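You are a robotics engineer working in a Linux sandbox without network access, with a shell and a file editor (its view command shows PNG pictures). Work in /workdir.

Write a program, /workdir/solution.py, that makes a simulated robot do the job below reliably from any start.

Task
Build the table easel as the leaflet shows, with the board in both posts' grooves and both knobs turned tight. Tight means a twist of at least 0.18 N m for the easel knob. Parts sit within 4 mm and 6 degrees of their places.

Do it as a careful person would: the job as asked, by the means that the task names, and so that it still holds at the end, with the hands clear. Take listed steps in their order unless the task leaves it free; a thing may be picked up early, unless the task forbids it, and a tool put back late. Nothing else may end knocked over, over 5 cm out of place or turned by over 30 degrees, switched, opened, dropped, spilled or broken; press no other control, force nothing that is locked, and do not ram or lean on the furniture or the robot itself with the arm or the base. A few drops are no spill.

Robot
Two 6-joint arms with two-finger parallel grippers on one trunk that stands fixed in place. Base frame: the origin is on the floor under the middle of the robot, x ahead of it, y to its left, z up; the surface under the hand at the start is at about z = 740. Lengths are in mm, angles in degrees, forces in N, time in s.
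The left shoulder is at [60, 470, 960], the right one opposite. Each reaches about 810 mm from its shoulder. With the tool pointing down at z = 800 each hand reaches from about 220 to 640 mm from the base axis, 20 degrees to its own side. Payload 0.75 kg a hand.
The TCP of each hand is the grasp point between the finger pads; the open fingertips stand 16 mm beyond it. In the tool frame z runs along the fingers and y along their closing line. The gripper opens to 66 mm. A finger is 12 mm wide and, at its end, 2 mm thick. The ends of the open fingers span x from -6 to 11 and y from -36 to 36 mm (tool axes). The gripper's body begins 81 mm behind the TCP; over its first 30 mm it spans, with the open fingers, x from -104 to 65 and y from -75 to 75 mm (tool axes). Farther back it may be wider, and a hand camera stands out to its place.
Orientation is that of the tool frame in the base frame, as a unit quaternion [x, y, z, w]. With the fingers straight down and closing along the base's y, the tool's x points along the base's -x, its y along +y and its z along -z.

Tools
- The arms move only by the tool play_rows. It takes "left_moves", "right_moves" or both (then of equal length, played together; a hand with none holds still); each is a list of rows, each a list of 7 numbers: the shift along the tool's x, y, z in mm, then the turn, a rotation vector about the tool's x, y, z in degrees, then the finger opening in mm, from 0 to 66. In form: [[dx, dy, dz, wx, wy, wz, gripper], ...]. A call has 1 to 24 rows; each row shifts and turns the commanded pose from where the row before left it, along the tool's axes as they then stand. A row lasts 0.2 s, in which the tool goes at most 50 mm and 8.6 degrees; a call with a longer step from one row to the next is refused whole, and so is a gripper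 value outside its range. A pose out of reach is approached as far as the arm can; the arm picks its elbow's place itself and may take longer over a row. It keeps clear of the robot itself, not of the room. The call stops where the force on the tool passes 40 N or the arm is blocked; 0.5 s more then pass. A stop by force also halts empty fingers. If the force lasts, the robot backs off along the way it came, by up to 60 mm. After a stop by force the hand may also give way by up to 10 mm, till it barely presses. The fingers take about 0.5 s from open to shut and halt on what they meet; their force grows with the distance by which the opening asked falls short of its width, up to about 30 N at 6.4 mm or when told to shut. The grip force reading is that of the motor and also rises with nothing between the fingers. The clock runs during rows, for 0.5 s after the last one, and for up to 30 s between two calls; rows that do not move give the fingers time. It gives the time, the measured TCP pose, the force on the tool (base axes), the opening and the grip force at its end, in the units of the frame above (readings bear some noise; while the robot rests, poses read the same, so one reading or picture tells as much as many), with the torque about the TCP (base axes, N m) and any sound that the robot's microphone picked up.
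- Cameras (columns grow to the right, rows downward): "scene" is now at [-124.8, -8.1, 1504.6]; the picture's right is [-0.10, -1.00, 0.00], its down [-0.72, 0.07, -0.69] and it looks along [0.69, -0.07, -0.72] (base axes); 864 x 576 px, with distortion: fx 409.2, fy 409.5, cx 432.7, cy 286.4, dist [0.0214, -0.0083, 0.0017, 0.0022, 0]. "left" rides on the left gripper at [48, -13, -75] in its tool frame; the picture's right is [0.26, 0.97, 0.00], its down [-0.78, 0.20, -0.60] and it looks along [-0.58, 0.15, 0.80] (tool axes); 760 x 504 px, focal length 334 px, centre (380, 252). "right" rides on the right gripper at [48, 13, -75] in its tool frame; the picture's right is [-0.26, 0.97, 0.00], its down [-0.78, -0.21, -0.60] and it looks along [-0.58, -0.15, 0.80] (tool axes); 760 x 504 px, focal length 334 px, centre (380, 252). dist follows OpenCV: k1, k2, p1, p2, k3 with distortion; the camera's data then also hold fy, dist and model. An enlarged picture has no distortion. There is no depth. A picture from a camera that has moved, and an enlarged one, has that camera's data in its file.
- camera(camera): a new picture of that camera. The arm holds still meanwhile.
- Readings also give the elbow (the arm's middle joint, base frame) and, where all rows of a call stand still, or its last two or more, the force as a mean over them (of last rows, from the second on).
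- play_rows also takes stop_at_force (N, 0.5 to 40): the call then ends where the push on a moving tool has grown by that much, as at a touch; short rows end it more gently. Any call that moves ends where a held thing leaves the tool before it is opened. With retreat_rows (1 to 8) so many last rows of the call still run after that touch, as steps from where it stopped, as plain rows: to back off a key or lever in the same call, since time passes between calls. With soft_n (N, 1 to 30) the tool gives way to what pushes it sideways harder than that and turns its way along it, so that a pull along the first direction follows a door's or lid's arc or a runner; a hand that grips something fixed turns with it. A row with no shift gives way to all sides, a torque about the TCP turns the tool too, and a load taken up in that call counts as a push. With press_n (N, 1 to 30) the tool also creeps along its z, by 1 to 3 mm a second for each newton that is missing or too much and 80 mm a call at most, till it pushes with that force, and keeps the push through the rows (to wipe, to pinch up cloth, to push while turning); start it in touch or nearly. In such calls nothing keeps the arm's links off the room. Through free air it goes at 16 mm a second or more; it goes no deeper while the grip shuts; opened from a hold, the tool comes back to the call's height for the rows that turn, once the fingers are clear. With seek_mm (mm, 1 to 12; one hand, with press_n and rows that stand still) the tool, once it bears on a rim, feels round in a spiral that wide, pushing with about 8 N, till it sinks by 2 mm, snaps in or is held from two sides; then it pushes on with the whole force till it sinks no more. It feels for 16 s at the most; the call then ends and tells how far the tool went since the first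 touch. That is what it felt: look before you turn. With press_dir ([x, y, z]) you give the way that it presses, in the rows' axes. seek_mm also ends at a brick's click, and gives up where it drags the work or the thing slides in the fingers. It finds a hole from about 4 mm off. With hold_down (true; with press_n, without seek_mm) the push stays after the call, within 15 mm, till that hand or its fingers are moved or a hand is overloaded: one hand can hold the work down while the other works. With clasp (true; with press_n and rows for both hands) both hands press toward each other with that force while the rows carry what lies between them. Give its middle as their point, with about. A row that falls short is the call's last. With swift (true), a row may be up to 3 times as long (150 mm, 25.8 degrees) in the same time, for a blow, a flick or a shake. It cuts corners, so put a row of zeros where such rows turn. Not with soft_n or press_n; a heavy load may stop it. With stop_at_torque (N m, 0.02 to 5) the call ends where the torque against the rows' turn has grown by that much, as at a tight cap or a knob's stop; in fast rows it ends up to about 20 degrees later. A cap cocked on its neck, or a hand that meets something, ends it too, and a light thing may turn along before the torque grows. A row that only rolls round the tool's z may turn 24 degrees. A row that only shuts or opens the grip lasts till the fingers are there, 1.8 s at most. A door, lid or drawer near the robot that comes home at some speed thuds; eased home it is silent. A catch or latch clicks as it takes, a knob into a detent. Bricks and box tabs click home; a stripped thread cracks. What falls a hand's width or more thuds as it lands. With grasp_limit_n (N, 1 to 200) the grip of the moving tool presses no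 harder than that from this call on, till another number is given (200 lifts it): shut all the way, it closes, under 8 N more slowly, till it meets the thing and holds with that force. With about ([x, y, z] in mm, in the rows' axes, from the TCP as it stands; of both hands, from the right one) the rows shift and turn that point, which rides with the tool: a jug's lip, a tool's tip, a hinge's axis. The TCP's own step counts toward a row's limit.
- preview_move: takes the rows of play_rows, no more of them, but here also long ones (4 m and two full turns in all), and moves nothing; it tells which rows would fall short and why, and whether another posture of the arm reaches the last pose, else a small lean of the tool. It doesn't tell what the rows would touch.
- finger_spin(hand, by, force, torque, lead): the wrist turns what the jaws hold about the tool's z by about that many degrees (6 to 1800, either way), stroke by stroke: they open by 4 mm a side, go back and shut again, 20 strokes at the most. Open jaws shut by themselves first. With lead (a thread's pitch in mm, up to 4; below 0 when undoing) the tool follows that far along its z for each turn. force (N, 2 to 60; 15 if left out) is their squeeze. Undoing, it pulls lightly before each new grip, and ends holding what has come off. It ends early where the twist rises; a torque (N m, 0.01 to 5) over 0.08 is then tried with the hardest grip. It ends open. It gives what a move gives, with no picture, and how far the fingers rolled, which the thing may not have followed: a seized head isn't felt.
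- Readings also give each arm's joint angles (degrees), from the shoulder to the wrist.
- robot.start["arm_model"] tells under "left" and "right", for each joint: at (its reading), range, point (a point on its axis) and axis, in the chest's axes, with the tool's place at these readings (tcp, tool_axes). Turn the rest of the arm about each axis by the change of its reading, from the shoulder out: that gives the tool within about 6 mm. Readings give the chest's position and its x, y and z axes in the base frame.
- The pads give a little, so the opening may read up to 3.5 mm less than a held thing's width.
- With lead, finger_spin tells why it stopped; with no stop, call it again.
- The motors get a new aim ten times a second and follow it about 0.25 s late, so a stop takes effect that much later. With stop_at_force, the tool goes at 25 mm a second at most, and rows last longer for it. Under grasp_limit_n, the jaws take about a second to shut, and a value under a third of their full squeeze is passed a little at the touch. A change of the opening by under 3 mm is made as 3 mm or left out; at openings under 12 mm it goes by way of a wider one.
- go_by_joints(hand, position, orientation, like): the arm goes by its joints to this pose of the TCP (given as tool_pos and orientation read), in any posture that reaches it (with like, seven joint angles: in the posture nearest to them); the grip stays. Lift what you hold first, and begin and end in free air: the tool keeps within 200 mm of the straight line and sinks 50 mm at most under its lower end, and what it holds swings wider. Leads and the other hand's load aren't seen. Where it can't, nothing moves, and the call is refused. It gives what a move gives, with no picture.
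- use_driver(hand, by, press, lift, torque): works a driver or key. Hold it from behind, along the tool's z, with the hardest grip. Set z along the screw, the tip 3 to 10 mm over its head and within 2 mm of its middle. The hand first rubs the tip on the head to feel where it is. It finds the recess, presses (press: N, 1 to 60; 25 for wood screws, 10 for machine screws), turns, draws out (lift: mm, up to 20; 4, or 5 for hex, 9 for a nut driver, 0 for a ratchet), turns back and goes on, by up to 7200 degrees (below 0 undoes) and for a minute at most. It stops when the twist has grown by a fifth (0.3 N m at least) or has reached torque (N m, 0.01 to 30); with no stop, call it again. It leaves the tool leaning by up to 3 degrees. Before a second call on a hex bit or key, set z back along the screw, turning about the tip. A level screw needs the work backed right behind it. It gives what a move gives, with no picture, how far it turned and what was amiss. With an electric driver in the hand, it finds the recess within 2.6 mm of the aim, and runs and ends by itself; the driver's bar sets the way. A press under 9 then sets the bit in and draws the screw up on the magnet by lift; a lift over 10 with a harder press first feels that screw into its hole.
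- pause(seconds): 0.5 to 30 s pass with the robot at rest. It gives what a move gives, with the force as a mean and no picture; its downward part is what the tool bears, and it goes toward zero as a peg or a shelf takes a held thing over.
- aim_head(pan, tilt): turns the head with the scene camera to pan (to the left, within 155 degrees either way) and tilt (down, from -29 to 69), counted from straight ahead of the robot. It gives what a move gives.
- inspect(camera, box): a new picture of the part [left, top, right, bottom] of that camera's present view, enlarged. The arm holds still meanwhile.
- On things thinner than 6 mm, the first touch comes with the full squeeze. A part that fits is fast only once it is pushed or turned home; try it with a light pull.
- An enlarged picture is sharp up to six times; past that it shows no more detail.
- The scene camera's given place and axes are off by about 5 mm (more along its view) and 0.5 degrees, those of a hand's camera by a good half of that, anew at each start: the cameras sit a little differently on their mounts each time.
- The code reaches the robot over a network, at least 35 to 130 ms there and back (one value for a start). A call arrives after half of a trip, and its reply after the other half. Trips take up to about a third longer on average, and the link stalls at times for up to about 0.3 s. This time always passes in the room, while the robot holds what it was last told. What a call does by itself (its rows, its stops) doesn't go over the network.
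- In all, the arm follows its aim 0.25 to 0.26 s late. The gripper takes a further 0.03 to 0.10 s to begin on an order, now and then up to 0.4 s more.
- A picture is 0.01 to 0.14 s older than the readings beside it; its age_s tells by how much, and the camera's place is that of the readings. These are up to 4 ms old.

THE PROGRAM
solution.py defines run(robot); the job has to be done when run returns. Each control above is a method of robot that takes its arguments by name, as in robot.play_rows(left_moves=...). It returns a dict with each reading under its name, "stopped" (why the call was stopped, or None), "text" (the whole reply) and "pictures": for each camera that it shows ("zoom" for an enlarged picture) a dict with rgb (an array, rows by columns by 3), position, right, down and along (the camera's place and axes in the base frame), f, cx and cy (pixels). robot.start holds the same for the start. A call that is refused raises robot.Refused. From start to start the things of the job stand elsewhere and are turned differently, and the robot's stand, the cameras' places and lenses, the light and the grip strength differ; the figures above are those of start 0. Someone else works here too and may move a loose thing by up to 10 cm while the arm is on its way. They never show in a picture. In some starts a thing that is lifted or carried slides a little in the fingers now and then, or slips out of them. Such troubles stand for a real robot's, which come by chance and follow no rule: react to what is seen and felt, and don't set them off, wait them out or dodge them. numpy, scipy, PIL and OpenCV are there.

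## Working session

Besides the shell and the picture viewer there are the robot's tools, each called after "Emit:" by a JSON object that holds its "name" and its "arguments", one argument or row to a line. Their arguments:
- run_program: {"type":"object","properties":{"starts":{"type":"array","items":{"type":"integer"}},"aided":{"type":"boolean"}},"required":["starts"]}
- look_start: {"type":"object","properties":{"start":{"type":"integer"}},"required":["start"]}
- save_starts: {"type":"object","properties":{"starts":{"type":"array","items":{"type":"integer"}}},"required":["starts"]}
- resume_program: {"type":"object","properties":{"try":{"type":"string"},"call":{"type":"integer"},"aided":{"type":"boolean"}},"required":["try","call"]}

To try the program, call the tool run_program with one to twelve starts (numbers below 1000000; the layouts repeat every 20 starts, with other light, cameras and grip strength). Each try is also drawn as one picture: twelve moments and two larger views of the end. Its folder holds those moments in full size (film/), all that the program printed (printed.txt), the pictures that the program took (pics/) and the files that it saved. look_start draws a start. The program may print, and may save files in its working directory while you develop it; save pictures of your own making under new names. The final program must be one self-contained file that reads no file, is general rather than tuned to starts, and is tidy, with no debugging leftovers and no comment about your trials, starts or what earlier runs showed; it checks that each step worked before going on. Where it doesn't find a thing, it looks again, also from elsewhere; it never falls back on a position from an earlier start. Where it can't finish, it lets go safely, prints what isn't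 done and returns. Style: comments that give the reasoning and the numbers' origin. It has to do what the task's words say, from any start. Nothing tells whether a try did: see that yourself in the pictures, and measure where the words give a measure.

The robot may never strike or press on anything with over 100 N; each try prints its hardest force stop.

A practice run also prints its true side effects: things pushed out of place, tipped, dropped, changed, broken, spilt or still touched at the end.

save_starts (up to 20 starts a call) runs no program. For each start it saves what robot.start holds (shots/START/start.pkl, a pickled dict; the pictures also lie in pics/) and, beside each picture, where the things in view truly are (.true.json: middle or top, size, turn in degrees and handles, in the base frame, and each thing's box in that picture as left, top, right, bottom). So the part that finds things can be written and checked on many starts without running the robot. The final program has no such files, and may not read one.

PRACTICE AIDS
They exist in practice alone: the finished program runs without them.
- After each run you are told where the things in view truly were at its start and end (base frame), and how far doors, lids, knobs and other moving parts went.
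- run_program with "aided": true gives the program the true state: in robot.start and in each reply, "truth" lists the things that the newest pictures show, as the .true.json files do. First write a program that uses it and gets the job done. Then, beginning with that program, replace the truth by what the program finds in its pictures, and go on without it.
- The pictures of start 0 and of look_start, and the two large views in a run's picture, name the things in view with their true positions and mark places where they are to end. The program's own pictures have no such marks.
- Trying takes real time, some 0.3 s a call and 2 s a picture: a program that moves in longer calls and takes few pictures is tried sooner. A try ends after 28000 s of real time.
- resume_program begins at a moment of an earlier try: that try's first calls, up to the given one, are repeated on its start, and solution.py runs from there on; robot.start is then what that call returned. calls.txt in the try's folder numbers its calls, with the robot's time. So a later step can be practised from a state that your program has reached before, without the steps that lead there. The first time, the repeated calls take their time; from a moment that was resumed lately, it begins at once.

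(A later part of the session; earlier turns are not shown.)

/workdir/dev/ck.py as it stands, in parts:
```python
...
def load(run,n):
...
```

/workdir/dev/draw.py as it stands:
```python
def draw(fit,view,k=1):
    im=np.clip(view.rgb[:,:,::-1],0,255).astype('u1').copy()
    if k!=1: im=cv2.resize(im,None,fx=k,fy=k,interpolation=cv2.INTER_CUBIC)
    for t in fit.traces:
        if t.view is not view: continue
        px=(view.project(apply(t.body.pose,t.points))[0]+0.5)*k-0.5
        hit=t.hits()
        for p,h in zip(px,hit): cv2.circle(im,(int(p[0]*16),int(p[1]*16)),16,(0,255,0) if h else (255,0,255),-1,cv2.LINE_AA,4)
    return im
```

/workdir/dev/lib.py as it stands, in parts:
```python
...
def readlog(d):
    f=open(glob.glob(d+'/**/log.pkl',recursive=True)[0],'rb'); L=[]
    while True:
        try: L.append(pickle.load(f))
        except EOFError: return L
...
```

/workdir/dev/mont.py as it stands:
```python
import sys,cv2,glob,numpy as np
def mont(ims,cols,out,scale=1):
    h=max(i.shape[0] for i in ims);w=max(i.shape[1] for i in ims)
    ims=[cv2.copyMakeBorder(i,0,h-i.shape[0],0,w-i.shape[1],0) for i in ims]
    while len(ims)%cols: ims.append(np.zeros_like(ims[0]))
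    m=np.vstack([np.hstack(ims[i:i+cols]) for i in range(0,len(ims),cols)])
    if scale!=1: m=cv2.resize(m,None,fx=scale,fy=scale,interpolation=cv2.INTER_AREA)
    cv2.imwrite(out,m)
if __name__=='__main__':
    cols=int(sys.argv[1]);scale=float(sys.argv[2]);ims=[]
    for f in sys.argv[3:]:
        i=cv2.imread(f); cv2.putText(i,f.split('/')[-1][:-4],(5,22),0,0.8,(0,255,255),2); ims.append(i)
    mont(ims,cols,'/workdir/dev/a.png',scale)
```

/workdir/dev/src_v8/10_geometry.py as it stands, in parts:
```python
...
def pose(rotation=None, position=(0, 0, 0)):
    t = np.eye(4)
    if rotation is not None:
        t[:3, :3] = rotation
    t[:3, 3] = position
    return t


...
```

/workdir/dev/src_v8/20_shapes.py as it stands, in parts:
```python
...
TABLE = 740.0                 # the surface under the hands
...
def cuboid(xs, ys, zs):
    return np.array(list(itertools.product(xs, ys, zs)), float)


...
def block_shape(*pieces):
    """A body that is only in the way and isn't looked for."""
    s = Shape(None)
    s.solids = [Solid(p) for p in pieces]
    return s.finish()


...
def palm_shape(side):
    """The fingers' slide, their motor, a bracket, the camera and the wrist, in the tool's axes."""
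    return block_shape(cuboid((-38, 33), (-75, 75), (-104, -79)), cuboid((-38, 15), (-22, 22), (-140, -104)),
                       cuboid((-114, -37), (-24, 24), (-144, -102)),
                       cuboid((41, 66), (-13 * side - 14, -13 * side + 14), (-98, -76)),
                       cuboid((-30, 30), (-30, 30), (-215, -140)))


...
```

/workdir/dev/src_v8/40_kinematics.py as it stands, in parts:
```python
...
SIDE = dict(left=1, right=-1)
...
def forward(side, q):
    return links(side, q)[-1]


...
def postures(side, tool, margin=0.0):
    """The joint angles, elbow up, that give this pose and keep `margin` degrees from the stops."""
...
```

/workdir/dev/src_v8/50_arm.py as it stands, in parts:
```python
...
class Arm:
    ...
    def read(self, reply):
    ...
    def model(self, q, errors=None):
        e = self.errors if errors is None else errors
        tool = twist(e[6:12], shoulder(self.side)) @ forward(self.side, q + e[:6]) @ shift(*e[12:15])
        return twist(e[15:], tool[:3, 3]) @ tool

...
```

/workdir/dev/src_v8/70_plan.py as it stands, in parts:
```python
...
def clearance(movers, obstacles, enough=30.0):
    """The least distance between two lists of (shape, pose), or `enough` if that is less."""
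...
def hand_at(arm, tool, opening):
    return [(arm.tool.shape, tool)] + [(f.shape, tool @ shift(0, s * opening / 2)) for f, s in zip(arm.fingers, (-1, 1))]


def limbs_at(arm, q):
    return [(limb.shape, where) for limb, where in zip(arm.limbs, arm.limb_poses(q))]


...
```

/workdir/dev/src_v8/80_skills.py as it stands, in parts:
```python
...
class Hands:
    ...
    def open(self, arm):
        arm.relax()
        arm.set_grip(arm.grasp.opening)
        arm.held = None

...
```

View /workdir/dev/a.png

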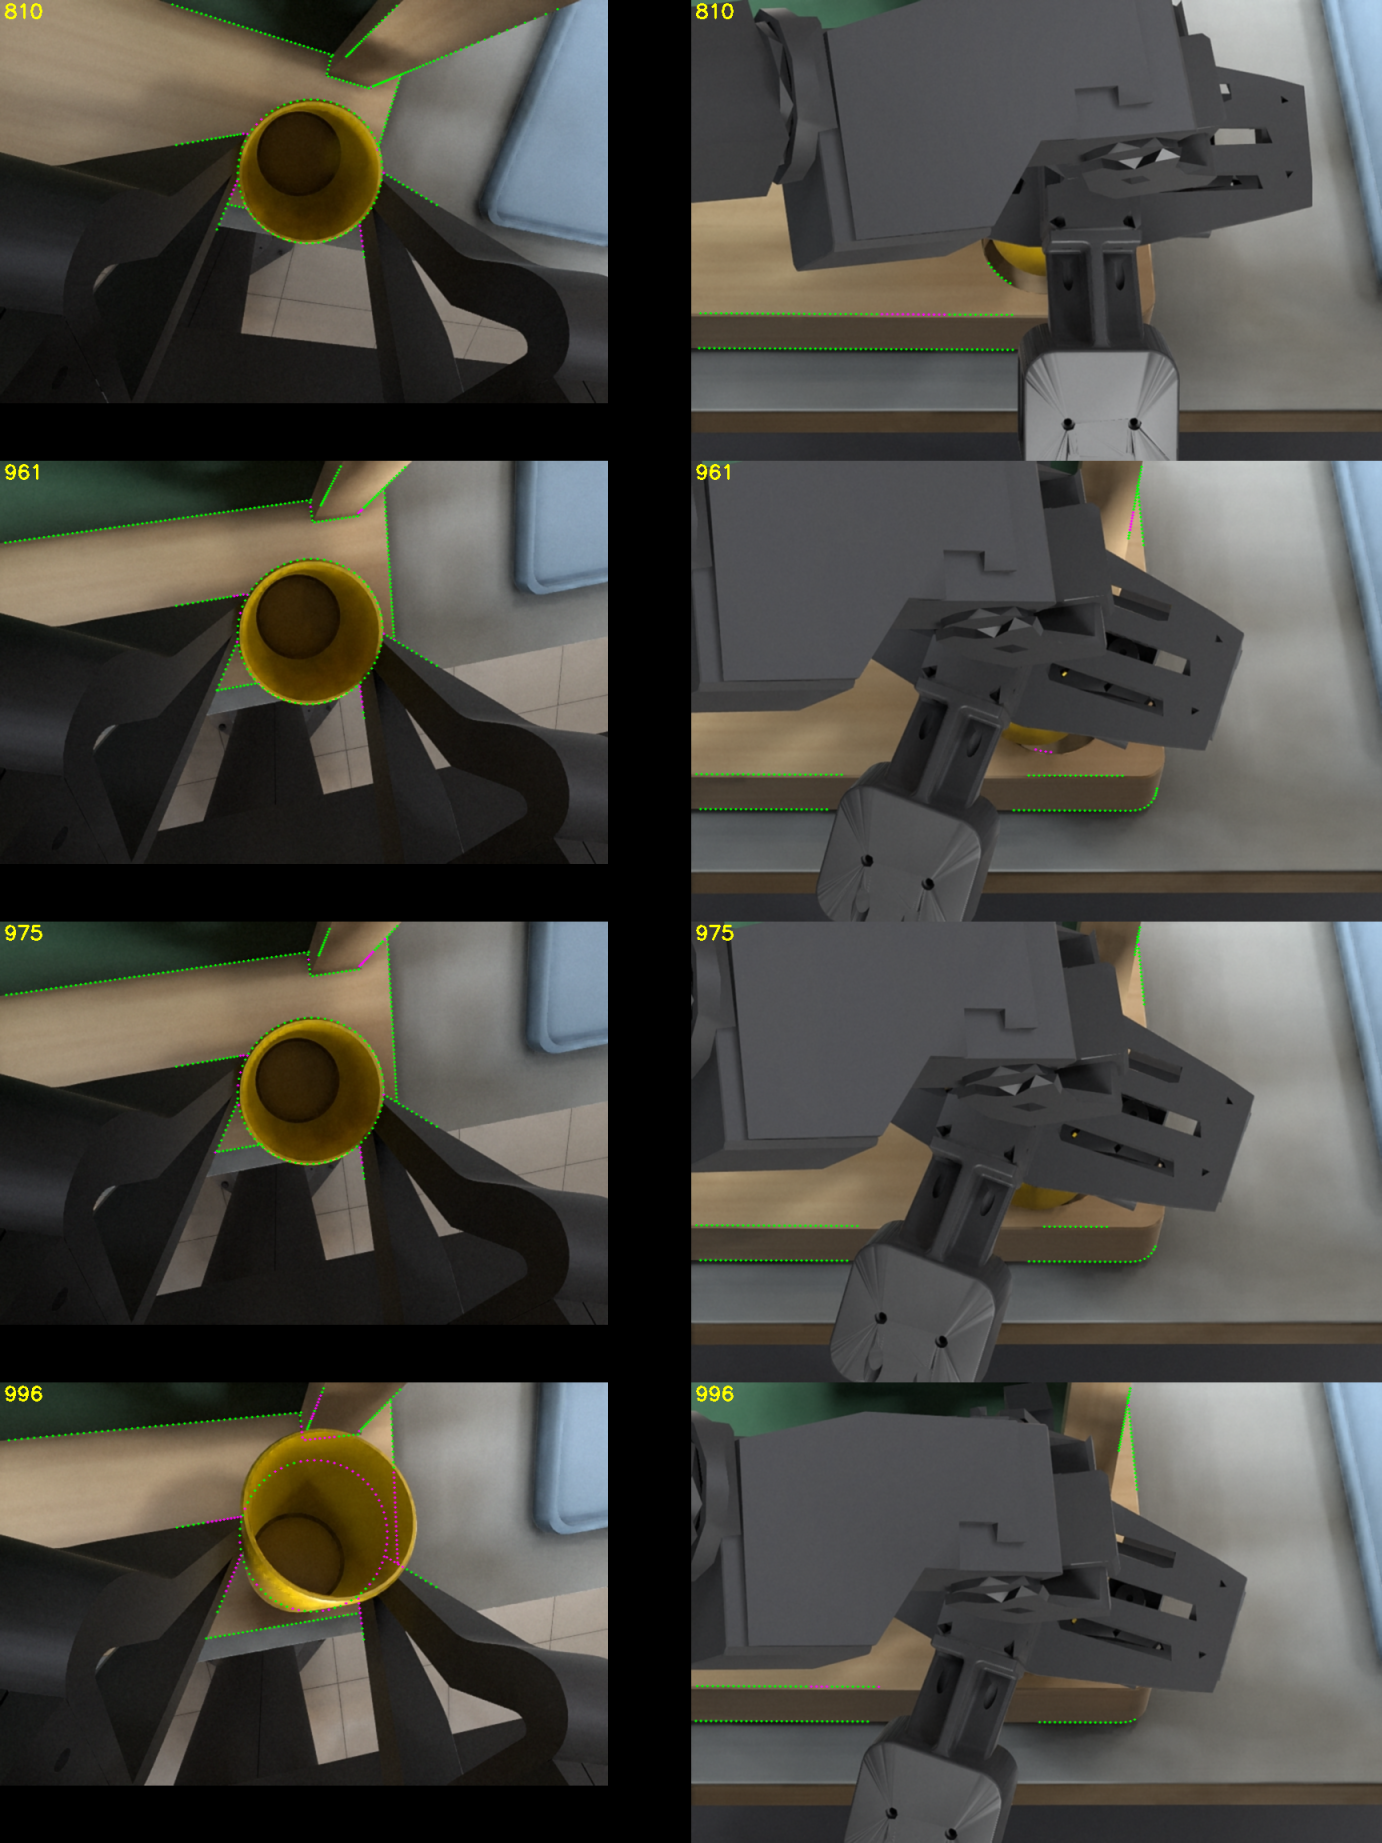

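```bash
cd /workdir; cat > dev/t82.py <<'E'
exec(open('/workdir/dev/lib.py').read())
rows=pickle.load(open('dev/nud.pkl','rb'))
plat=block_shape(cuboid((-300,175),(-620,620),(TABLE,836)))
P={s:palm_shape(s) for s in(-1,1)}
from collections import defaultdict
G=defaultdict(list)
for d,pn,plan,h,j,step,miss,F,pos,w in rows:
    s=SIDE[h]; q=j*np.array([-s,1,1,-s,1,-s]); 
    if pos[0]>345 or pos[2]>930: continue
    c=[clearance([(P[s],forward(s,x))],[(plat,np.eye(4))],90) for x in(q,q-miss)]
    if c[0]<70: G[(d,pn,plan,h)].append((c[0],c[0]-c[1],*miss))
for k,g in sorted(G.items(),key=lambda kg:np.mean([x[0] for x in kg[1]])):
    g=np.array(g); print(k,len(g),'clear min %.1f mean %.1f  push %.1f'%(g[:,0].min(),g[:,0].mean(),g[:,1].mean()),g[:,2:].mean(0).round(2),g[:,3:5].std(0).round(2))
E
OMP_NUM_THREADS=1 python3 dev/t82.py | head -70; grep -n "def palm_shape" -A22 src/20_shapes.py
```

```text
('029_start334', 1013, 'right cup', 'right') 2 clear min 6.3 mean 6.6  push 2.2 [ 0.06 -0.23 -0.07 -0.03  0.17  0.02] [0.04 0.04]
('027_start211', 784, 'right cup', 'left') 16 clear min 1.2 mean 6.6  push 0.1 [-0.01 -0.1  -0.03 -0.15  0.13  0.06] [0.17 0.12]
('028_start300', 719, 'right cup', 'left') 3 clear min 14.6 mean 15.2  push 0.4 [ 0.01 -0.   -0.07  0.16 -0.01 -0.23] [0.13 0.16]
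('028_start307', 570, 'right knob', 'right') 2 clear min 14.9 mean 15.7  push 0.5 [-0.04 -0.01 -0.11 -0.02  0.05 -0.22] [0.17 0.02]
('028_start305', 785, 'right cup', 'left') 3 clear min 15.2 mean 16.5  push 0.6 [-0.   -0.16  0.09  0.1  -0.05 -0.15] [0.08 0.14]
('027_start222', 764, 'right cup', 'left') 7 clear min 19.9 mean 21.1  push 0.1 [ 0.   -0.01 -0.1  -0.09  0.03  0.31] [0.1  0.15]
('029_start329', 764, 'right cup', 'left') 16 clear min 14.4 mean 23.2  push 0.4 [-0.02  0.03 -0.16  0.01  0.05  0.07] [0.11 0.31]
('028_start304', 725, 'right cup', 'left') 4 clear min 23.2 mean 26.7  push 1.3 [ 0.01 -0.13  0.   -0.01  0.05  0.04] [0.14 0.09]
('028_start317', 867, 'right cup', 'left') 4 clear min 20.3 mean 27.3  push -0.3 [-0.01  0.    0.05 -0.02  0.03 -0.03] [0.11 0.09]
('029_start328', 763, 'left cup', 'left') 2 clear min 25.2 mean 27.6  push -0.5 [ 0.02  0.1  -0.04  0.04  0.   -0.15] [0.01 0.04]
('027_start229', 830, 'right cup', 'left') 8 clear min 25.5 mean 27.9  push 0.0 [-0.02 -0.05 -0.   -0.04  0.02 -0.01] [0.15 0.14]
('028_start304', 768, 'left cup', 'left') 3 clear min 23.1 mean 28.3  push 1.0 [ 0.01 -0.1  -0.09  0.03  0.14 -0.02] [0.1 0.1]
('028_start310', 785, 'right cup', 'left') 3 clear min 28.2 mean 28.4  push -0.0 [ 0.   -0.14  0.13 -0.08  0.08  0.04] [0.09 0.31]
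('029_start328', 723, 'right cup', 'left') 4 clear min 23.8 mean 29.2  push 0.8 [ 0.04 -0.03 -0.11 -0.02  0.15 -0.01] [0.05 0.11]
('027_start211', 855, 'left cup', 'left') 6 clear min 28.1 mean 31.3  push -0.2 [-0.02  0.02  0.03  0.04 -0.05 -0.09] [0.12 0.32]
('028_start307', 782, 'left cup', 'left') 7 clear min 22.9 mean 31.6  push 0.2 [-0.02 -0.06  0.04  0.    0.08 -0.08] [0.13 0.15]
('029_start323', 757, 'right cup', 'left') 15 clear min 23.0 mean 32.0  push 0.3 [-0.01  0.06 -0.17 -0.03  0.09  0.  ] [0.3  0.32]
('029_start323', 817, 'left cup', 'left') 3 clear min 29.6 mean 32.4  push 0.2 [ 0.03 -0.07  0.09 -0.05  0.02  0.19] [0.04 0.05]
('028_start303', 833, 'left cup', 'left') 8 clear min 22.5 mean 32.8  push -0.0 [-0.04  0.01 -0.01 -0.    0.03 -0.12] [0.09 0.08]
('029_start333', 896, 'left cup', 'left') 5 clear min 29.7 mean 32.8  push -0.4 [-0.02 -0.12  0.43  0.02  0.   -0.03] [0.12 0.26]
('027_start117', 717, 'right cup', 'left') 13 clear min 28.4 mean 32.9  push 0.5 [ 0.01 -0.04 -0.03 -0.    0.06  0.01] [0.12 0.21]
('029_start334', 787, 'right cup', 'left') 81 clear min 16.1 mean 33.0  push 1.0 [-0.01 -0.09 -0.03  0.01  0.19  0.12] [0.38 0.91]
('028_start300', 762, 'left cup', 'left') 4 clear min 23.9 mean 33.5  push 0.1 [-0.02  0.03 -0.06 -0.14  0.08 -0.01] [0.15 0.08]
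('027_start201', 854, 'left cup', 'left') 2 clear min 31.7 mean 34.4  push 0.3 [ 0.01 -0.04  0.01 -0.06 -0.02 -0.04] [0.12 0.16]
('029_start339', 791, 'left cup', 'left') 6 clear min 26.2 mean 35.0  push -0.1 [ 0.03  0.03 -0.09  0.05  0.03  0.01] [0.15 0.13]
('029_start321', 858, 'left cup', 'left') 4 clear min 26.9 mean 35.3  push 0.4 [-0.02 -0.13  0.14  0.04 -0.04 -0.08] [0.08 0.08]
('027_start229', 876, 'left cup', 'left') 5 clear min 32.1 mean 35.3  push -0.2 [ 0.04  0.01 -0.03  0.01  0.08 -0.07] [0.07 0.1 ]
('028_start317', 909, 'left cup', 'left') 8 clear min 26.5 mean 35.4  push 0.1 [-0.03 -0.02 -0.02 -0.02  0.02 -0.01] [0.13 0.17]
('027_start222', 809, 'left cup', 'left') 2 clear min 33.3 mean 35.6  push -0.3 [-0.01 -0.08  0.2   0.12 -0.16 -0.18] [0.02 0.05]
('029_start330', 867, 'left cup', 'left') 12 clear min 33.8 mean 35.7  push 0.7 [-0.01 -0.14 -0.14  0.02  0.12 -0.06] [0.27 0.19]
('027_start206', 1003, 'left cup', 'left') 7 clear min 32.1 mean 35.8  push -0.3 [-0.02 -0.    0.07  0.04 -0.05 -0.05] [0.09 0.12]
('027_start214', 867, 'left cup', 'left') 6 clear min 31.4 mean 36.3  push 0.3 [-0.02 -0.11  0.12  0.02 -0.02 -0.12] [0.15 0.16]
('027_start117', 771, 'left cup', 'left') 6 clear min 26.1 mean 36.6  push -0.1 [ 0.01  0.01  0.01  0.07  0.03 -0.12] [0.11 0.1 ]
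('028_start310', 833, 'left cup', 'left') 6 clear min 32.3 mean 36.8  push 0.1 [ 0.02  0.08 -0.05  0.01 -0.06 -0.01] [0.15 0.11]
('029_start326', 808, 'left cup', 'left') 8 clear min 27.3 mean 36.8  push 0.5 [-0.   -0.08  0.01 -0.05  0.11  0.05] [0.18 0.21]
('029_start329', 833, 'left cup', 'left') 5 clear min 29.4 mean 37.2  push -0.1 [-0.01  0.03 -0.07 -0.    0.   -0.09] [0.13 0.11]
('027_start206', 953, 'right cup', 'left') 9 clear min 32.7 mean 37.5  push 1.7 [ 0.03 -0.13 -0.09  0.    0.18 -0.07] [0.13 0.39]
('028_start315', 827, 'left cup', 'left') 4 clear min 33.3 mean 37.8  push -0.3 [ 0.01  0.03  0.02  0.01 -0.01 -0.04] [0.03 0.05]
('028_start307', 739, 'right cup', 'left') 6 clear min 32.6 mean 38.8  push -0.7 [ 0.03  0.11 -0.08  0.01  0.15  0.06] [0.16 0.21]
('028_start303', 788, 'right cup', 'left') 4 clear min 30.0 mean 39.4  push -0.3 [ 0.01  0.12 -0.16 -0.11  0.06  0.05] [0.41 0.33]
('027_start214', 826, 'right cup', 'left') 7 clear min 35.3 mean 39.7  push -1.1 [ 0.03  0.01  0.2  -0.   -0.09  0.01] [0.3 0.5]
('029_start326', 761, 'right cup', 'left') 8 clear min 35.9 mean 40.0  push 0.4 [ 0.01 -0.07  0.04  0.05 -0.06  0.04] [0.36 0.29]
('028_start305', 827, 'left cup', 'left') 8 clear min 32.9 mean 40.4  push 0.3 [ 0.01 -0.05  0.04  0.02 -0.03 -0.12] [0.1  0.12]
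('029_start321', 812, 'right cup', 'left') 8 clear min 33.7 mean 40.5  push -0.2 [-0.01  0.04 -0.05  0.03  0.03 -0.01] [0.18 0.14]
('028_start307', 250, 'right post', 'right') 2 clear min 40.1 mean 40.8  push -0.3 [ 0.05 -0.01 -0.02  0.   -0.22  0.14] [0.26 0.04]
('028_start307', 201, 'left post', 'right') 3 clear min 40.0 mean 41.3  push -0.1 [-0.05  0.01  0.09 -0.07 -0.07  0.02] [0.02 0.06]
('027_start201', 802, 'right cup', 'left') 9 clear min 36.3 mean 41.3  push 0.9 [-0.03 -0.04 -0.1   0.01  0.16 -0.01] [0.24 0.27]
('027_start219', 759, 'left cup', 'left') 4 clear min 37.8 mean 41.3  push -0.2 [-0.    0.02  0.04 -0.13  0.06 -0.04] [0.1  0.16]
('028_start315', 780, 'right cup', 'left') 8 clear min 37.3 mean 41.4  push 0.3 [ 0.   -0.04  0.02 -0.01  0.09  0.  ] [0.2  0.38]
('028_start313', 1046, 'left cup', 'left') 7 clear min 40.1 mean 42.4  push -0.2 [ 0.03  0.05 -0.03 -0.    0.08  0.  ] [0.13 0.15]
('028_start313', 1005, 'right cup', 'left') 7 clear min 40.8 mean 44.1  push 0.1 [ 0.   -0.06  0.12 -0.01  0.11 -0.04] [0.35 0.69]
('027_start219', 570, 'right knob', 'right') 1 clear min 44.5 mean 44.5  push 0.5 [ 0.05 -0.03  0.17 -0.05 -0.06 -0.09] [0. 0.]
('027_start219', 707, 'right cup', 'left') 10 clear min 40.9 mean 44.7  push 0.6 [-0.    0.04 -0.2  -0.04  0.09  0.03] [0.16 0.24]
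('029_start333', 799, 'right cup', 'left') 31 clear min 37.0 mean 45.1  push 1.6 [ 0.02  0.09 -0.5  -0.01  0.18  0.08] [0.28 0.6 ]
('027_start117', 579, 'right knob', 'right') 1 clear min 45.4 mean 45.4  push -0.2 [ 0.   -0.02  0.04 -0.23 -0.04  0.08] [0. 0.]
('029_start339', 746, 'right cup', 'left') 8 clear min 39.3 mean 45.9  push 0.7 [ 0.02 -0.11  0.08 -0.01  0.13 -0.08] [0.1  0.34]
('027_start201', 275, 'left post', 'right') 2 clear min 50.7 mean 51.1  push 0.0 [-0.02  0.    0.03  0.32 -0.02 -0.24] [0.04 0.03]
('028_start317', 705, 'right knob', 'right') 2 clear min 51.5 mean 51.5  push 0.2 [-0.   -0.05  0.03  0.05  0.13  0.06] [0.26 0.04]
('029_start321', 208, 'left post', 'right') 3 clear min 52.6 mean 53.2  push -0.4 [0.02 0.06 0.05 0.04 0.01 0.03] [0.02 0.02]
('028_start313', 821, 'right knob', 'right') 2 clear min 52.3 mean 54.5  push 0.6 [ 0.01 -0.02 -0.03  0.   -0.08 -0.14] [0.02 0.22]
('028_start304', 245, 'right post', 'right') 3 clear min 54.1 mean 54.9  push -0.0 [ 0.01 -0.02 -0.02 -0.02 -0.04 -0.08] [0.27 0.1 ]
('028_start315', 226, 'left post', 'right') 5 clear min 54.2 mean 56.0  push -0.9 [ 0.03  0.    0.21 -0.01 -0.11 -0.06] [0.04 0.13]
('028_start315', 305, 'right post', 'right') 3 clear min 55.1 mean 56.3  push 1.8 [-0.09  0.21 -0.32  0.02  0.01 -0.03] [0.26 0.28]
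('028_start304', 204, 'left post', 'right') 2 clear min 56.9 mean 57.0  push -0.3 [-0.02 -0.01  0.04 -0.42 -0.06  0.24] [0.11 0.12]
('029_start321', 655, 'right knob', 'right') 2 clear min 57.6 mean 57.7  push 1.1 [-0.06  0.02 -0.16 -0.08 -0.02 -0.02] [0.16 0.09]
('029_start328', 256, 'right post', 'right') 2 clear min 57.9 mean 57.9  push -0.6 [ 0.08  0.13  0.06  0.15 -0.12 -0.06] [0.12 0.1 ]
('029_start328', 217, 'left post', 'right') 2 clear min 58.4 mean 58.8  push 0.2 [ 0.02  0.04  0.05  0.12  0.11 -0.38] [0.03 0.05]
('028_start317', 267, 'right post', 'right') 3 clear min 59.1 mean 59.9  push -0.2 [ 0.03  0.03  0.02  0.04  0.13 -0.02] [0.41 0.03]
('029_start323', 246, 'left post', 'right') 2 clear min 60.0 mean 60.5  push -0.4 [ 0.   -0.03 -0.02 -0.08 -0.34 -0.12] [0.04 0.03]
('028_start317', 198, 'left post', 'right') 4 clear min 59.1 mean 60.5  push 0.4 [-0.03  0.04 -0.01  0.04  0.13 -0.06] [0.12 0.17]
234:def palm_shape(side):
235-    """The fingers' slide, their motor, a bracket, the camera and the wrist, in the tool's axes."""
236-    return block_shape(cuboid((-38, 33), (-75, 75), (-104, -79)), cuboid((-38, 15), (-22, 22), (-140, -104)),
237-                       cuboid((-114, -37), (-24, 24), (-144, -102)),
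238-                       cuboid((41, 66), (-13 * side - 14, -13 * side + 14), (-98, -76)),
239-                       cuboid((-30, 30), (-30, 30), (-215, -140)))
240-
241-
242-UPPER_ARM_SHAPE = block_shape(cuboid((-35, 35), (-45, 45), (0, 270)), cuboid((-30, 95), (-55, 55), (260, 340)))
243-FOREARM_SHAPE = block_shape(cuboid((0, 190), (-22, 22), (-22, 22)), cuboid((190, 320), (-38, 38), (-26, 26)))
244-SHAPES = dict(base=base_shape(), fork=fork_shape(), post=post_shape(), board=board_shape(), rail=rail_shape(),
245-              roll=roll_shape(), cup=cup_shape(), knob=knob_shape(), tray=tray_shape())
246-
247-
248-class Body:
249-    """A shape at a pose, given in its parent's frame (the room's if it has none).
250-
251-    `doubt` is the covariance of that pose at the next look: of the shift of the `pivot` and of the
252-    turn, along the parent's axes. After a look it goes back to `play`. `bounds` holds a pose and the
253-    least and greatest shifts and turns from it that the body's floor or `seat` allows. `ties` lists
254-    its holes that are on a stud, each as (point, post, point of the post)."""
255-
256-    def __init__(self, name, shape=None, local=None, parent=None):
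```

```bash
cd /workdir; cat > dev/t83.py <<'E'
exec(open('/workdir/dev/lib.py').read())
L=readlog('runs/'+sys.argv[1]); h=sys.argv[4]; s=SIDE[h]; mir=np.array([-s,1,1,-s,1,-s]); cmd=None
for i in range(int(sys.argv[2]),int(sys.argv[3])):
    n,k,r=L[i]
    if n=='go_by_joints' and k['hand']==h: cmd=pose(Rotation.from_quat(k['orientation']).as_matrix(),k['position'])
    if n=='play_rows' and h+'_moves' in k and cmd is not None:
        for row in k[h+'_moves']: cmd=cmd@pose(Rotation.from_rotvec(row[3:6],degrees=True).as_matrix(),row[:3])
    if h+'_joint angles' not in r or cmd is None: continue
    q=np.array(r[h+'_joint angles'])[[0,1,3,4,5,6]]*mir
    a=min(postures(s,cmd),key=lambda x:np.abs(x-q).sum(),default=q*np.nan)
    print(i,n[:6].ljust(6),'%.1f'%r.get('time_s',0),'q',q,'aim-q',(a-q).round(1),'F',np.array(r[h+'_wrist_force']),np.array(r[h+'_moment']), [l for l in r['text'].split('\n') if 'short' in l or 'clear' in l or 'reach' in l][:1])
E
python3 dev/t83.py 029_start334 803 960 left | cut -c1-220 | awk 'NR<45 || NR>125'; python3 - <<'E'
exec(open('/workdir/dev/lib.py').read())
L=readlog('runs/029_start334'); print(L[937][2]['text'][:1500])
E
```

```text
803 go_by_ 1251.0 q [-76.1  49.   45.2  19.   81.6 102.7] aim-q [ 0.3 -0.5 -1.2  0.  -0.1  0. ] F [-4.5 16.8 -2.1] [ 0.1  -0.01 -0.03] []
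805 go_by_ 1252.0 q [-73.8  54.2  49.2  19.8  72.4 100.9] aim-q [ 0.1 -0.4 -0.5  0.1  0.1 -0.1] F [ 0.5 -1.4  2.4] [ 0.05  0.1  -0.08] []
808 play_r 1254.6 q [-74.4  54.9  49.8  21.2  71.1  99.6] aim-q [-0.  -1.4 -0.6 -0.   0.1 -0.1] F [ 2.2 -8.6 -0.7] [0.06 0.13 0.01] []
811 play_r 1257.0 q [-74.4  55.   50.8  21.2  70.7  99.5] aim-q [-0.  -1.1 -1.6 -0.   0.5 -0. ] F [ 1.7 -5.6 -2.3] [ 0.1   0.09 -0.03] []
812 play_r 1259.0 q [-74.4  55.   50.3  21.   70.8  99.6] aim-q [-0.  -1.1 -0.8  0.2  0.4 -0.1] F [  3.5 -11.6  -0.9] [0.13 0.05 0.01] []
813 play_r 1260.6 q [-74.2  55.   50.4  21.   71.   99.5] aim-q [-0.1 -1.1 -0.9  0.2  0.2 -0. ] F [ 0.7 -0.6  0.3] [-0.02 -0.08 -0.12] []
814 play_r 1262.6 q [-74.3  55.8  49.8  21.1  70.8  99.6] aim-q [-0.1 -1.9 -0.7  0.1  0.4 -0.1] F [  4.9 -17.3  -2.3] [ 0.07  0.05 -0.03] []
815 play_r 1264.6 q [-74.4  55.2  50.6  21.1  70.9  99.6] aim-q [ 0.  -1.5 -1.1  0.1  0.3 -0.1] F [-0.4  4.9 -2.2] [-0.11 -0.08 -0.1 ] []
816 play_r 1266.5 q [-74.4  55.2  49.3  21.   71.2  99.6] aim-q [ 0.  -1.5 -0.1  0.2  0.  -0.1] F [  3.  -10.7   0.2] [ 0.17 -0.06  0.04] []
817 play_r 1268.9 q [-74.4  55.4  50.2  21.1  71.1  99.6] aim-q [ 0.  -0.8 -1.   0.1  0.1 -0.1] F [-4.2 14.9  1.2] [-0.12 -0.07 -0.1 ] []
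818 play_r 1271.8 q [-74.4  55.6  49.8  21.1  70.9  99.6] aim-q [-0.  -0.7 -0.6 -0.1  0.2 -0.1] F [ 0.9 -3.2  1.7] [ 0.13  0.02 -0.02] []
819 play_r 1274.0 q [-74.4  55.3  48.6  20.7  72.2 100.4] aim-q [-0.  -1.8 -0.   0.3 -0.3 -0.4] F [ 0.5 -6.9 -2.4] [-0.11 -0.09  0.04] []
822 play_r 1276.0 q [-74.5  55.1  49.6  21.2  71.5  99.6] aim-q [-0.  -1.8 -0.1  0.3 -0.6  0. ] F [-1.3  6.5 -2.5] [-0.1  -0.06  0.01] []
825 play_r 1278.4 q [-74.4  55.3  48.7  21.2  71.6  99.7] aim-q [-0.  -1.3  0.1  0.3 -0.7 -0.1] F [-3.6 10.3 -0.2] [-0.16 -0.05  0.07] []
826 play_r 1280.8 q [-74.4  55.7  48.7  21.3  71.7  99.7] aim-q [-0.  -1.7  0.1  0.2 -0.8 -0.1] F [-0.7  3.7 -1.1] [0.03 0.08 0.11] []
827 play_r 1282.7 q [-74.4  55.7  49.1  21.3  71.2  99.7] aim-q [-0.1 -1.7 -0.3  0.2 -0.3 -0.1] F [-3.   9.5 -2.2] [-0.07 -0.09 -0.01] []
828 play_r 1284.7 q [-74.4  55.4  49.5  21.2  71.4  99.5] aim-q [-0.  -1.7 -0.1  0.3 -0.5 -0.1] F [-2.3  7.8 -2.2] [-0.08 -0.03  0.05] []
829 play_r 1286.3 q [-74.3  55.4  49.5  21.2  71.3  99.6] aim-q [-0.1 -1.7 -0.1  0.3 -0.4 -0.2] F [-1.4  1.5 -1.6] [-0.08 -0.05 -0.07] []
830 play_r 1287.8 q [-74.3  55.1  49.8  21.4  71.2  99.6] aim-q [-0.1 -1.4 -0.4  0.1 -0.3 -0.2] F [-3.4 11.2 -0.8] [-0.11  0.04 -0.04] []
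831 play_r 1290.0 q [-74.5  56.1  49.   21.4  71.3  99.2] aim-q [-0.  -1.6  0.   0.1 -0.4 -0. ] F [-1.9  8.5 -0.9] [-0.12 -0.09  0.04] []
832 play_r 1292.9 q [-74.5  56.6  47.9  21.   72.1  99.4] aim-q [-0.1 -1.1  0.3  0.3 -0.9 -0.2] F [-3.6 17.2  1.2] [-0.05 -0.1   0.02] []
835 play_r 1295.5 q [-74.4  56.   49.4  21.2  71.   99.1] aim-q [ 0.1 -1.6  0.5  0.1 -1.1 -0.3] F [-2.8  5.8  1.5] [-0.05 -0.06 -0.03] []
836 play_r 1298.5 q [-74.4  56.2  48.8  21.2  71.3  99.1] aim-q [-0.1 -0.7 -0.2 -0.1 -0.4 -0.1] F [-1.1  1.1  5. ] [ 0.12 -0.02  0.04] []
839 play_r 1301.1 q [-74.4  56.6  47.8  21.1  72.   99.2] aim-q [-0.1 -1.3  0.5  0.  -1.1 -0.2] F [-4.4 10.7  3.7] [-0.04 -0.05  0.  ] []
840 play_r 1304.0 q [-74.4  57.3  46.3  21.   72.8  99.3] aim-q [-0.1 -1.2  0.8  0.  -0.9 -0.1] F [-2.   5.6  2.9] [0.07 0.11 0.04] []
841 play_r 1306.2 q [-74.4  57.2  45.3  21.   74.2  99.9] aim-q [-0.1 -2.1  0.2 -0.  -0.4 -0.2] F [  5.9 -18.9  -2.2] [ 0.13  0.09 -0.03] []
844 play_r 1308.6 q [-74.6  55.5  49.2  22.1  71.8  98.3] aim-q [-0.2 -2.   0.3  0.  -0.4 -0.1] F [  4.8 -14.9  -2.9] [0.04 0.04 0.12] []
847 play_r 1310.9 q [-74.8  55.8  49.   22.1  72.1  98. ] aim-q [-0.  -1.8  0.5  0.  -0.7  0. ] F [-0.9  1.2  0.3] [ 0.14 -0.05  0.09] []
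848 play_r 1312.5 q [-74.7  56.4  47.5  21.8  72.6  98.5] aim-q [-0.1 -2.2  1.1  0.3 -1.2 -0.5] F [-2.3  7.4 -0.5] [-0.08 -0.06 -0.01] []
849 play_r 1314.6 q [-74.6  56.3  47.5  21.8  71.9  98.4] aim-q [-0.2 -1.9  0.6  0.3 -0.5 -0.4] F [  3.6 -12.7  -2.2] [ 0.17  0.02 -0.01] []
850 play_r 1317.2 q [-74.6  56.   48.3  21.9  72.5  98.5] aim-q [-0.1 -2.1  0.7  0.2 -1.1 -0.5] F [-2.9  9.9 -1.4] [-0.1  -0.09  0.05] []
851 play_r 1318.8 q [-74.6  56.4  48.1  21.8  72.6  98.5] aim-q [-0.1 -2.1  0.9  0.3 -1.2 -0.5] F [-2.   6.6 -1.4] [-0.07 -0.03  0.03] []
852 play_r 1320.3 q [-74.6  56.2  48.4  21.8  71.6  98.3] aim-q [-0.1 -2.  -0.1  0.3 -0.2 -0.3] F [  5.4 -17.5  -2.1] [ 0.11  0.1  -0.03] []
853 play_r 1322.4 q [-74.6  56.2  48.9  22.   71.8  98.3] aim-q [-0.  -1.8  0.1  0.1 -0.4 -0.3] F [ 0.7 -2.6 -1.3] [-0.12 -0.06  0.03] []
854 play_r 1325.4 q [-74.6  56.4  48.   21.9  72.6  98.5] aim-q [-0.1 -1.1  0.5  0.  -0.8 -0.2] F [-3.9 11.8  2. ] [0.07 0.   0.05] []
855 play_r 1327.3 q [-74.6  56.   46.9  21.7  74.   99.5] aim-q [-0.1 -2.1  0.8  0.2 -0.7 -0.6] F [  3.4 -13.3  -2.6] [-0.1   0.06 -0.1 ] []
858 play_r 1329.7 q [-74.8  55.5  48.9  22.3  72.3  98.6] aim-q [-0.1 -2.4  1.2  0.3 -1.1 -0.6] F [ 0.3 -0.3 -2.9] [ 0.03 -0.04 -0.05] []
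861 play_r 1332.1 q [-74.8  56.3  47.4  22.3  72.1  98.8] aim-q [-0.1 -2.4  1.4  0.3 -0.9 -0.5] F [  3.3 -14.   -2.8] [ 0.02 -0.06  0.11] []
862 play_r 1334.7 q [-74.8  55.9  48.3  22.3  72.3  98.6] aim-q [-0.1 -2.2  0.8  0.3 -1.1 -0.4] F [-2.4  8.  -1.4] [ 0.07 -0.01  0.03] []
863 play_r 1336.8 q [-74.8  56.1  48.   22.3  72.1  99. ] aim-q [-0.1 -2.2  1.   0.3 -0.9 -0.8] F [ 3.2 -5.8 -2. ] [ 0.1   0.11 -0.04] []
864 play_r 1339.0 q [-74.8  56.1  48.2  22.3  72.   98.8] aim-q [-0.1 -2.4  1.2  0.3 -0.8 -0.6] F [  3.5 -12.6  -1.2] [0.07 0.11 0.03] []
865 play_r 1341.1 q [-74.8  55.8  48.8  22.3  71.7  98.8] aim-q [-0.1 -2.2  0.8  0.3 -0.5 -0.6] F [  4.7 -13.2  -2. ] [0.16 0.06 0.01] []
866 play_r 1343.1 q [-74.7  55.5  49.2  22.3  72.4  98.8] aim-q [-0.2 -2.1  0.8  0.3 -1.2 -0.7] F [-1.9  9.5 -2. ] [0.04 0.11 0.  ] []
867 play_r 1345.2 q [-74.5  55.5  50.   22.2  71.1  98.2] aim-q [-0.2 -2.1  1.5  0.4 -1.2 -0.5] F [-0.7  4.3  0.2] [ 0.11 -0.02  0.02] []
time_s: 1447.4
left_tool_pos: [281.2, -71.5, 817.2]
left_orientation: [0.982, 0.024, 0.184, -0.029]
left_wrist_force: [-2.8, 11.1, -0.3]
left_moment: [-0.05, -0.06, -0.05]
left_grip_width: 43.3
left_gripper_force: 8.6
left_joint angles: [74.9, 56.6, 0.0, 47.4, -22.2, 75.3, -96.8]
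left_elbow: [133.9, 196.9, 1075.0]
right_tool_pos: [256.4, -512.3, 1048.9]
right_orientation: [0.036, 0.999, 0.024, 0.011]
right_wrist_force: [0.6, -1.5, -0.7]
right_moment: [-0.01, 0.03, 0.0]
right_grip_width: 54.0
right_gripper_force: 0.0
right_joint angles: [-15.2, -30.6, 0.0, 120.6, 3.0, 89.4, -11.2]
right_elbow: [-37.9, -443.0, 1248.9]
left joints allow a turn about the tool's z of: [70.0, -270.0]
chest position: [-0.1, 0.0, 959.9]
chest axes: [[1.0, 0.0, 0.0], [0.0, 1.0, 0.0], [0.0, 0.0, 1.0]]
head pan, tilt: [0.1, 51.9]
```

```bash
cd /workdir; cat dev/ck.py; cat > dev/t84.py <<'E'
exec(open('/workdir/dev/ck.py').read())
B=load('029_start334',1013); R=B.room; a=R.arms[1] if R.arms[1].hand=='right' else R.arms[0]
Q=np.array([[68.5,28.5,95.3,-21.7,59.9,-72.0],[68.6,10.3,106.2,-21.7,66.9,-72.3],[51.8,0.5,127.7,30.1,22.0,147.4]])
print(a.errors.round(1))
for p,q in zip(Q,Q[1:]):
    for s in np.linspace(0,1,16):
        x=p+(q-p)*s; t=a.model(x)
        print('%.2f'%s,t[:3,3].round(),[(th.name,round(c)) for th in R.things if (c:=clearance(hand_at(a,t,45)+limbs_at(a,x),[(th.shape,th.pose)],40))<40])
E
OMP_NUM_THREADS=1 python3 dev/t84.py; OMP_NUM_THREADS=1 python3 dev/fits.py 029_start334 1006 1023 1031 1036
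```

```text
exec(open('/workdir/dev/lib.py').read())
import time
note=print
checkpoint=trace_fit=lambda *a:None
class _R: pass
def load(run,n):
    d='/workdir/runs/'+run; r=_R(); r.start=readlog(d)[0][2]; B=Builder(r); R=B.room
    f=sorted((int(os.path.basename(p)[2:-4]),p) for p in glob.glob(d+'/ck*.pkl')); c=pickle.load(open([p for k,p in f if k<=n][-1],'rb')); R.head.local=c['head']
    for a,s in zip(R.arms,c['arms']):
        a.camera.local=s.pop('cam'); a.__dict__.update(s); a.update_bodies()
    R.things=[Body(n,SHAPES[n],l) for n,l,*_ in c['things']]
    for t,(n,l,p,play,pivot) in zip(R.things,c['things']): t.parent=None if p is None else R.things[p]; t.play=t.doubt=play; t.pivot=pivot
    p=loadpic(sorted(glob.glob(d+'/pics/*_scene.png'))[1][:-4]); R.whole=View(p,R.head,stated_pose(p)); B.list_goals()
    for t in R.things:
        if not t.parent: t.lay()
    for g,k,tight in zip(B.goals,c['goals'],c.get('tight',[1]*11)):
        if k is not None: g.seat(R.things[k],B.base); g.tight=tight
    return B
[  0.5   0.1  -0.7  -2.4   0.1  -2.8 -10.9  -1.3   2.3  -0.2   0.5   0.2  -0.4  -0.2   0.4  -0.   -0.   -0.   -0.    0.    0. ]
0.00 [271. -81. 842.] [('board', 19), ('rail', 11), ('post', 12), ('cup', 31), ('knob', 12)]
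0.07 [270. -85. 849.] [('board', 21), ('rail', 13), ('post', 16), ('cup', 36), ('knob', 12)]
0.13 [269. -88. 855.] [('board', 22), ('rail', 12), ('post', 20), ('knob', 10)]
0.20 [268. -92. 861.] [('board', 27), ('rail', 15), ('post', 19), ('knob', 10)]
0.27 [267. -96. 867.] [('board', 29), ('rail', 16), ('post', 18), ('knob', 11)]
0.33 [266. -99. 873.] [('board', 29), ('rail', 19), ('post', 24), ('knob', 12)]
0.40 [ 265. -103.  879.] [('board', 31), ('rail', 21), ('post', 27), ('knob', 17)]
0.47 [ 263. -107.  885.] [('board', 34), ('rail', 22), ('post', 27), ('knob', 22)]
0.53 [ 262. -112.  890.] [('board', 34), ('rail', 22), ('post', 27), ('knob', 26)]
0.60 [ 261. -116.  896.] [('board', 37), ('rail', 24), ('post', 28), ('knob', 30)]
0.67 [ 260. -120.  901.] [('board', 39), ('rail', 27), ('post', 29), ('knob', 31)]
0.73 [ 258. -124.  907.] [('board', 39), ('rail', 27), ('post', 29), ('knob', 31)]
0.80 [ 257. -129.  912.] [('rail', 30), ('post', 30), ('knob', 30)]
0.87 [ 255. -133.  917.] [('rail', 31), ('post', 31), ('knob', 30)]
0.93 [ 254. -138.  922.] [('rail', 32), ('post', 34), ('knob', 29)]
1.00 [ 253. -142.  927.] [('rail', 34), ('post', 34), ('knob', 29)]
0.00 [ 253. -142.  927.] [('rail', 34), ('post', 34), ('knob', 29)]
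0.07 [ 248. -141.  920.] [('rail', 33), ('post', 35), ('knob', 28)]
0.13 [ 244. -140.  915.] [('rail', 37), ('post', 34), ('knob', 36)]
0.20 [ 241. -138.  910.] [('post', 36), ('knob', 37)]
0.27 [ 238. -136.  906.] [('rail', 38), ('post', 38), ('knob', 31)]
0.33 [ 236. -134.  904.] [('rail', 30), ('post', 32), ('knob', 24)]
0.40 [ 235. -131.  902.] [('post', 32), ('knob', 36)]
0.47 [ 234. -129.  901.] []
0.53 [ 235. -127.  900.] []
0.60 [ 237. -125.  900.] []
0.67 [ 239. -124.  901.] [('rail', 39), ('post', 38), ('knob', 28)]
0.73 [ 243. -123.  902.] [('board', 38), ('rail', 24), ('post', 27), ('knob', 21)]
0.80 [ 248. -123.  904.] [('board', 37), ('rail', 30), ('post', 23), ('knob', 27)]
0.87 [ 253. -123.  905.] [('board', 38), ('rail', 28), ('post', 26), ('knob', 25)]
0.93 [ 260. -125.  907.] [('board', 31), ('rail', 21), ('post', 20), ('knob', 16)]
1.00 [ 268. -128.  909.] [('board', 30), ('rail', 24), ('post', 19), ('knob', 27)]
1006 base 0.73 post 0.88 cup 0.51 finger 0.85 finger 0.50
1023 base 0.98 board 0.61 post 0.74 cup 0.48 finger 0.86 finger 0.45
1031 base 0.88 board 0.20 post 0.24 cup 0.45 finger 0.34 finger 0.37
1036 base 0.96 board 0.27 post 0.52 cup 0.49 finger 0.23 finger 0.35
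```

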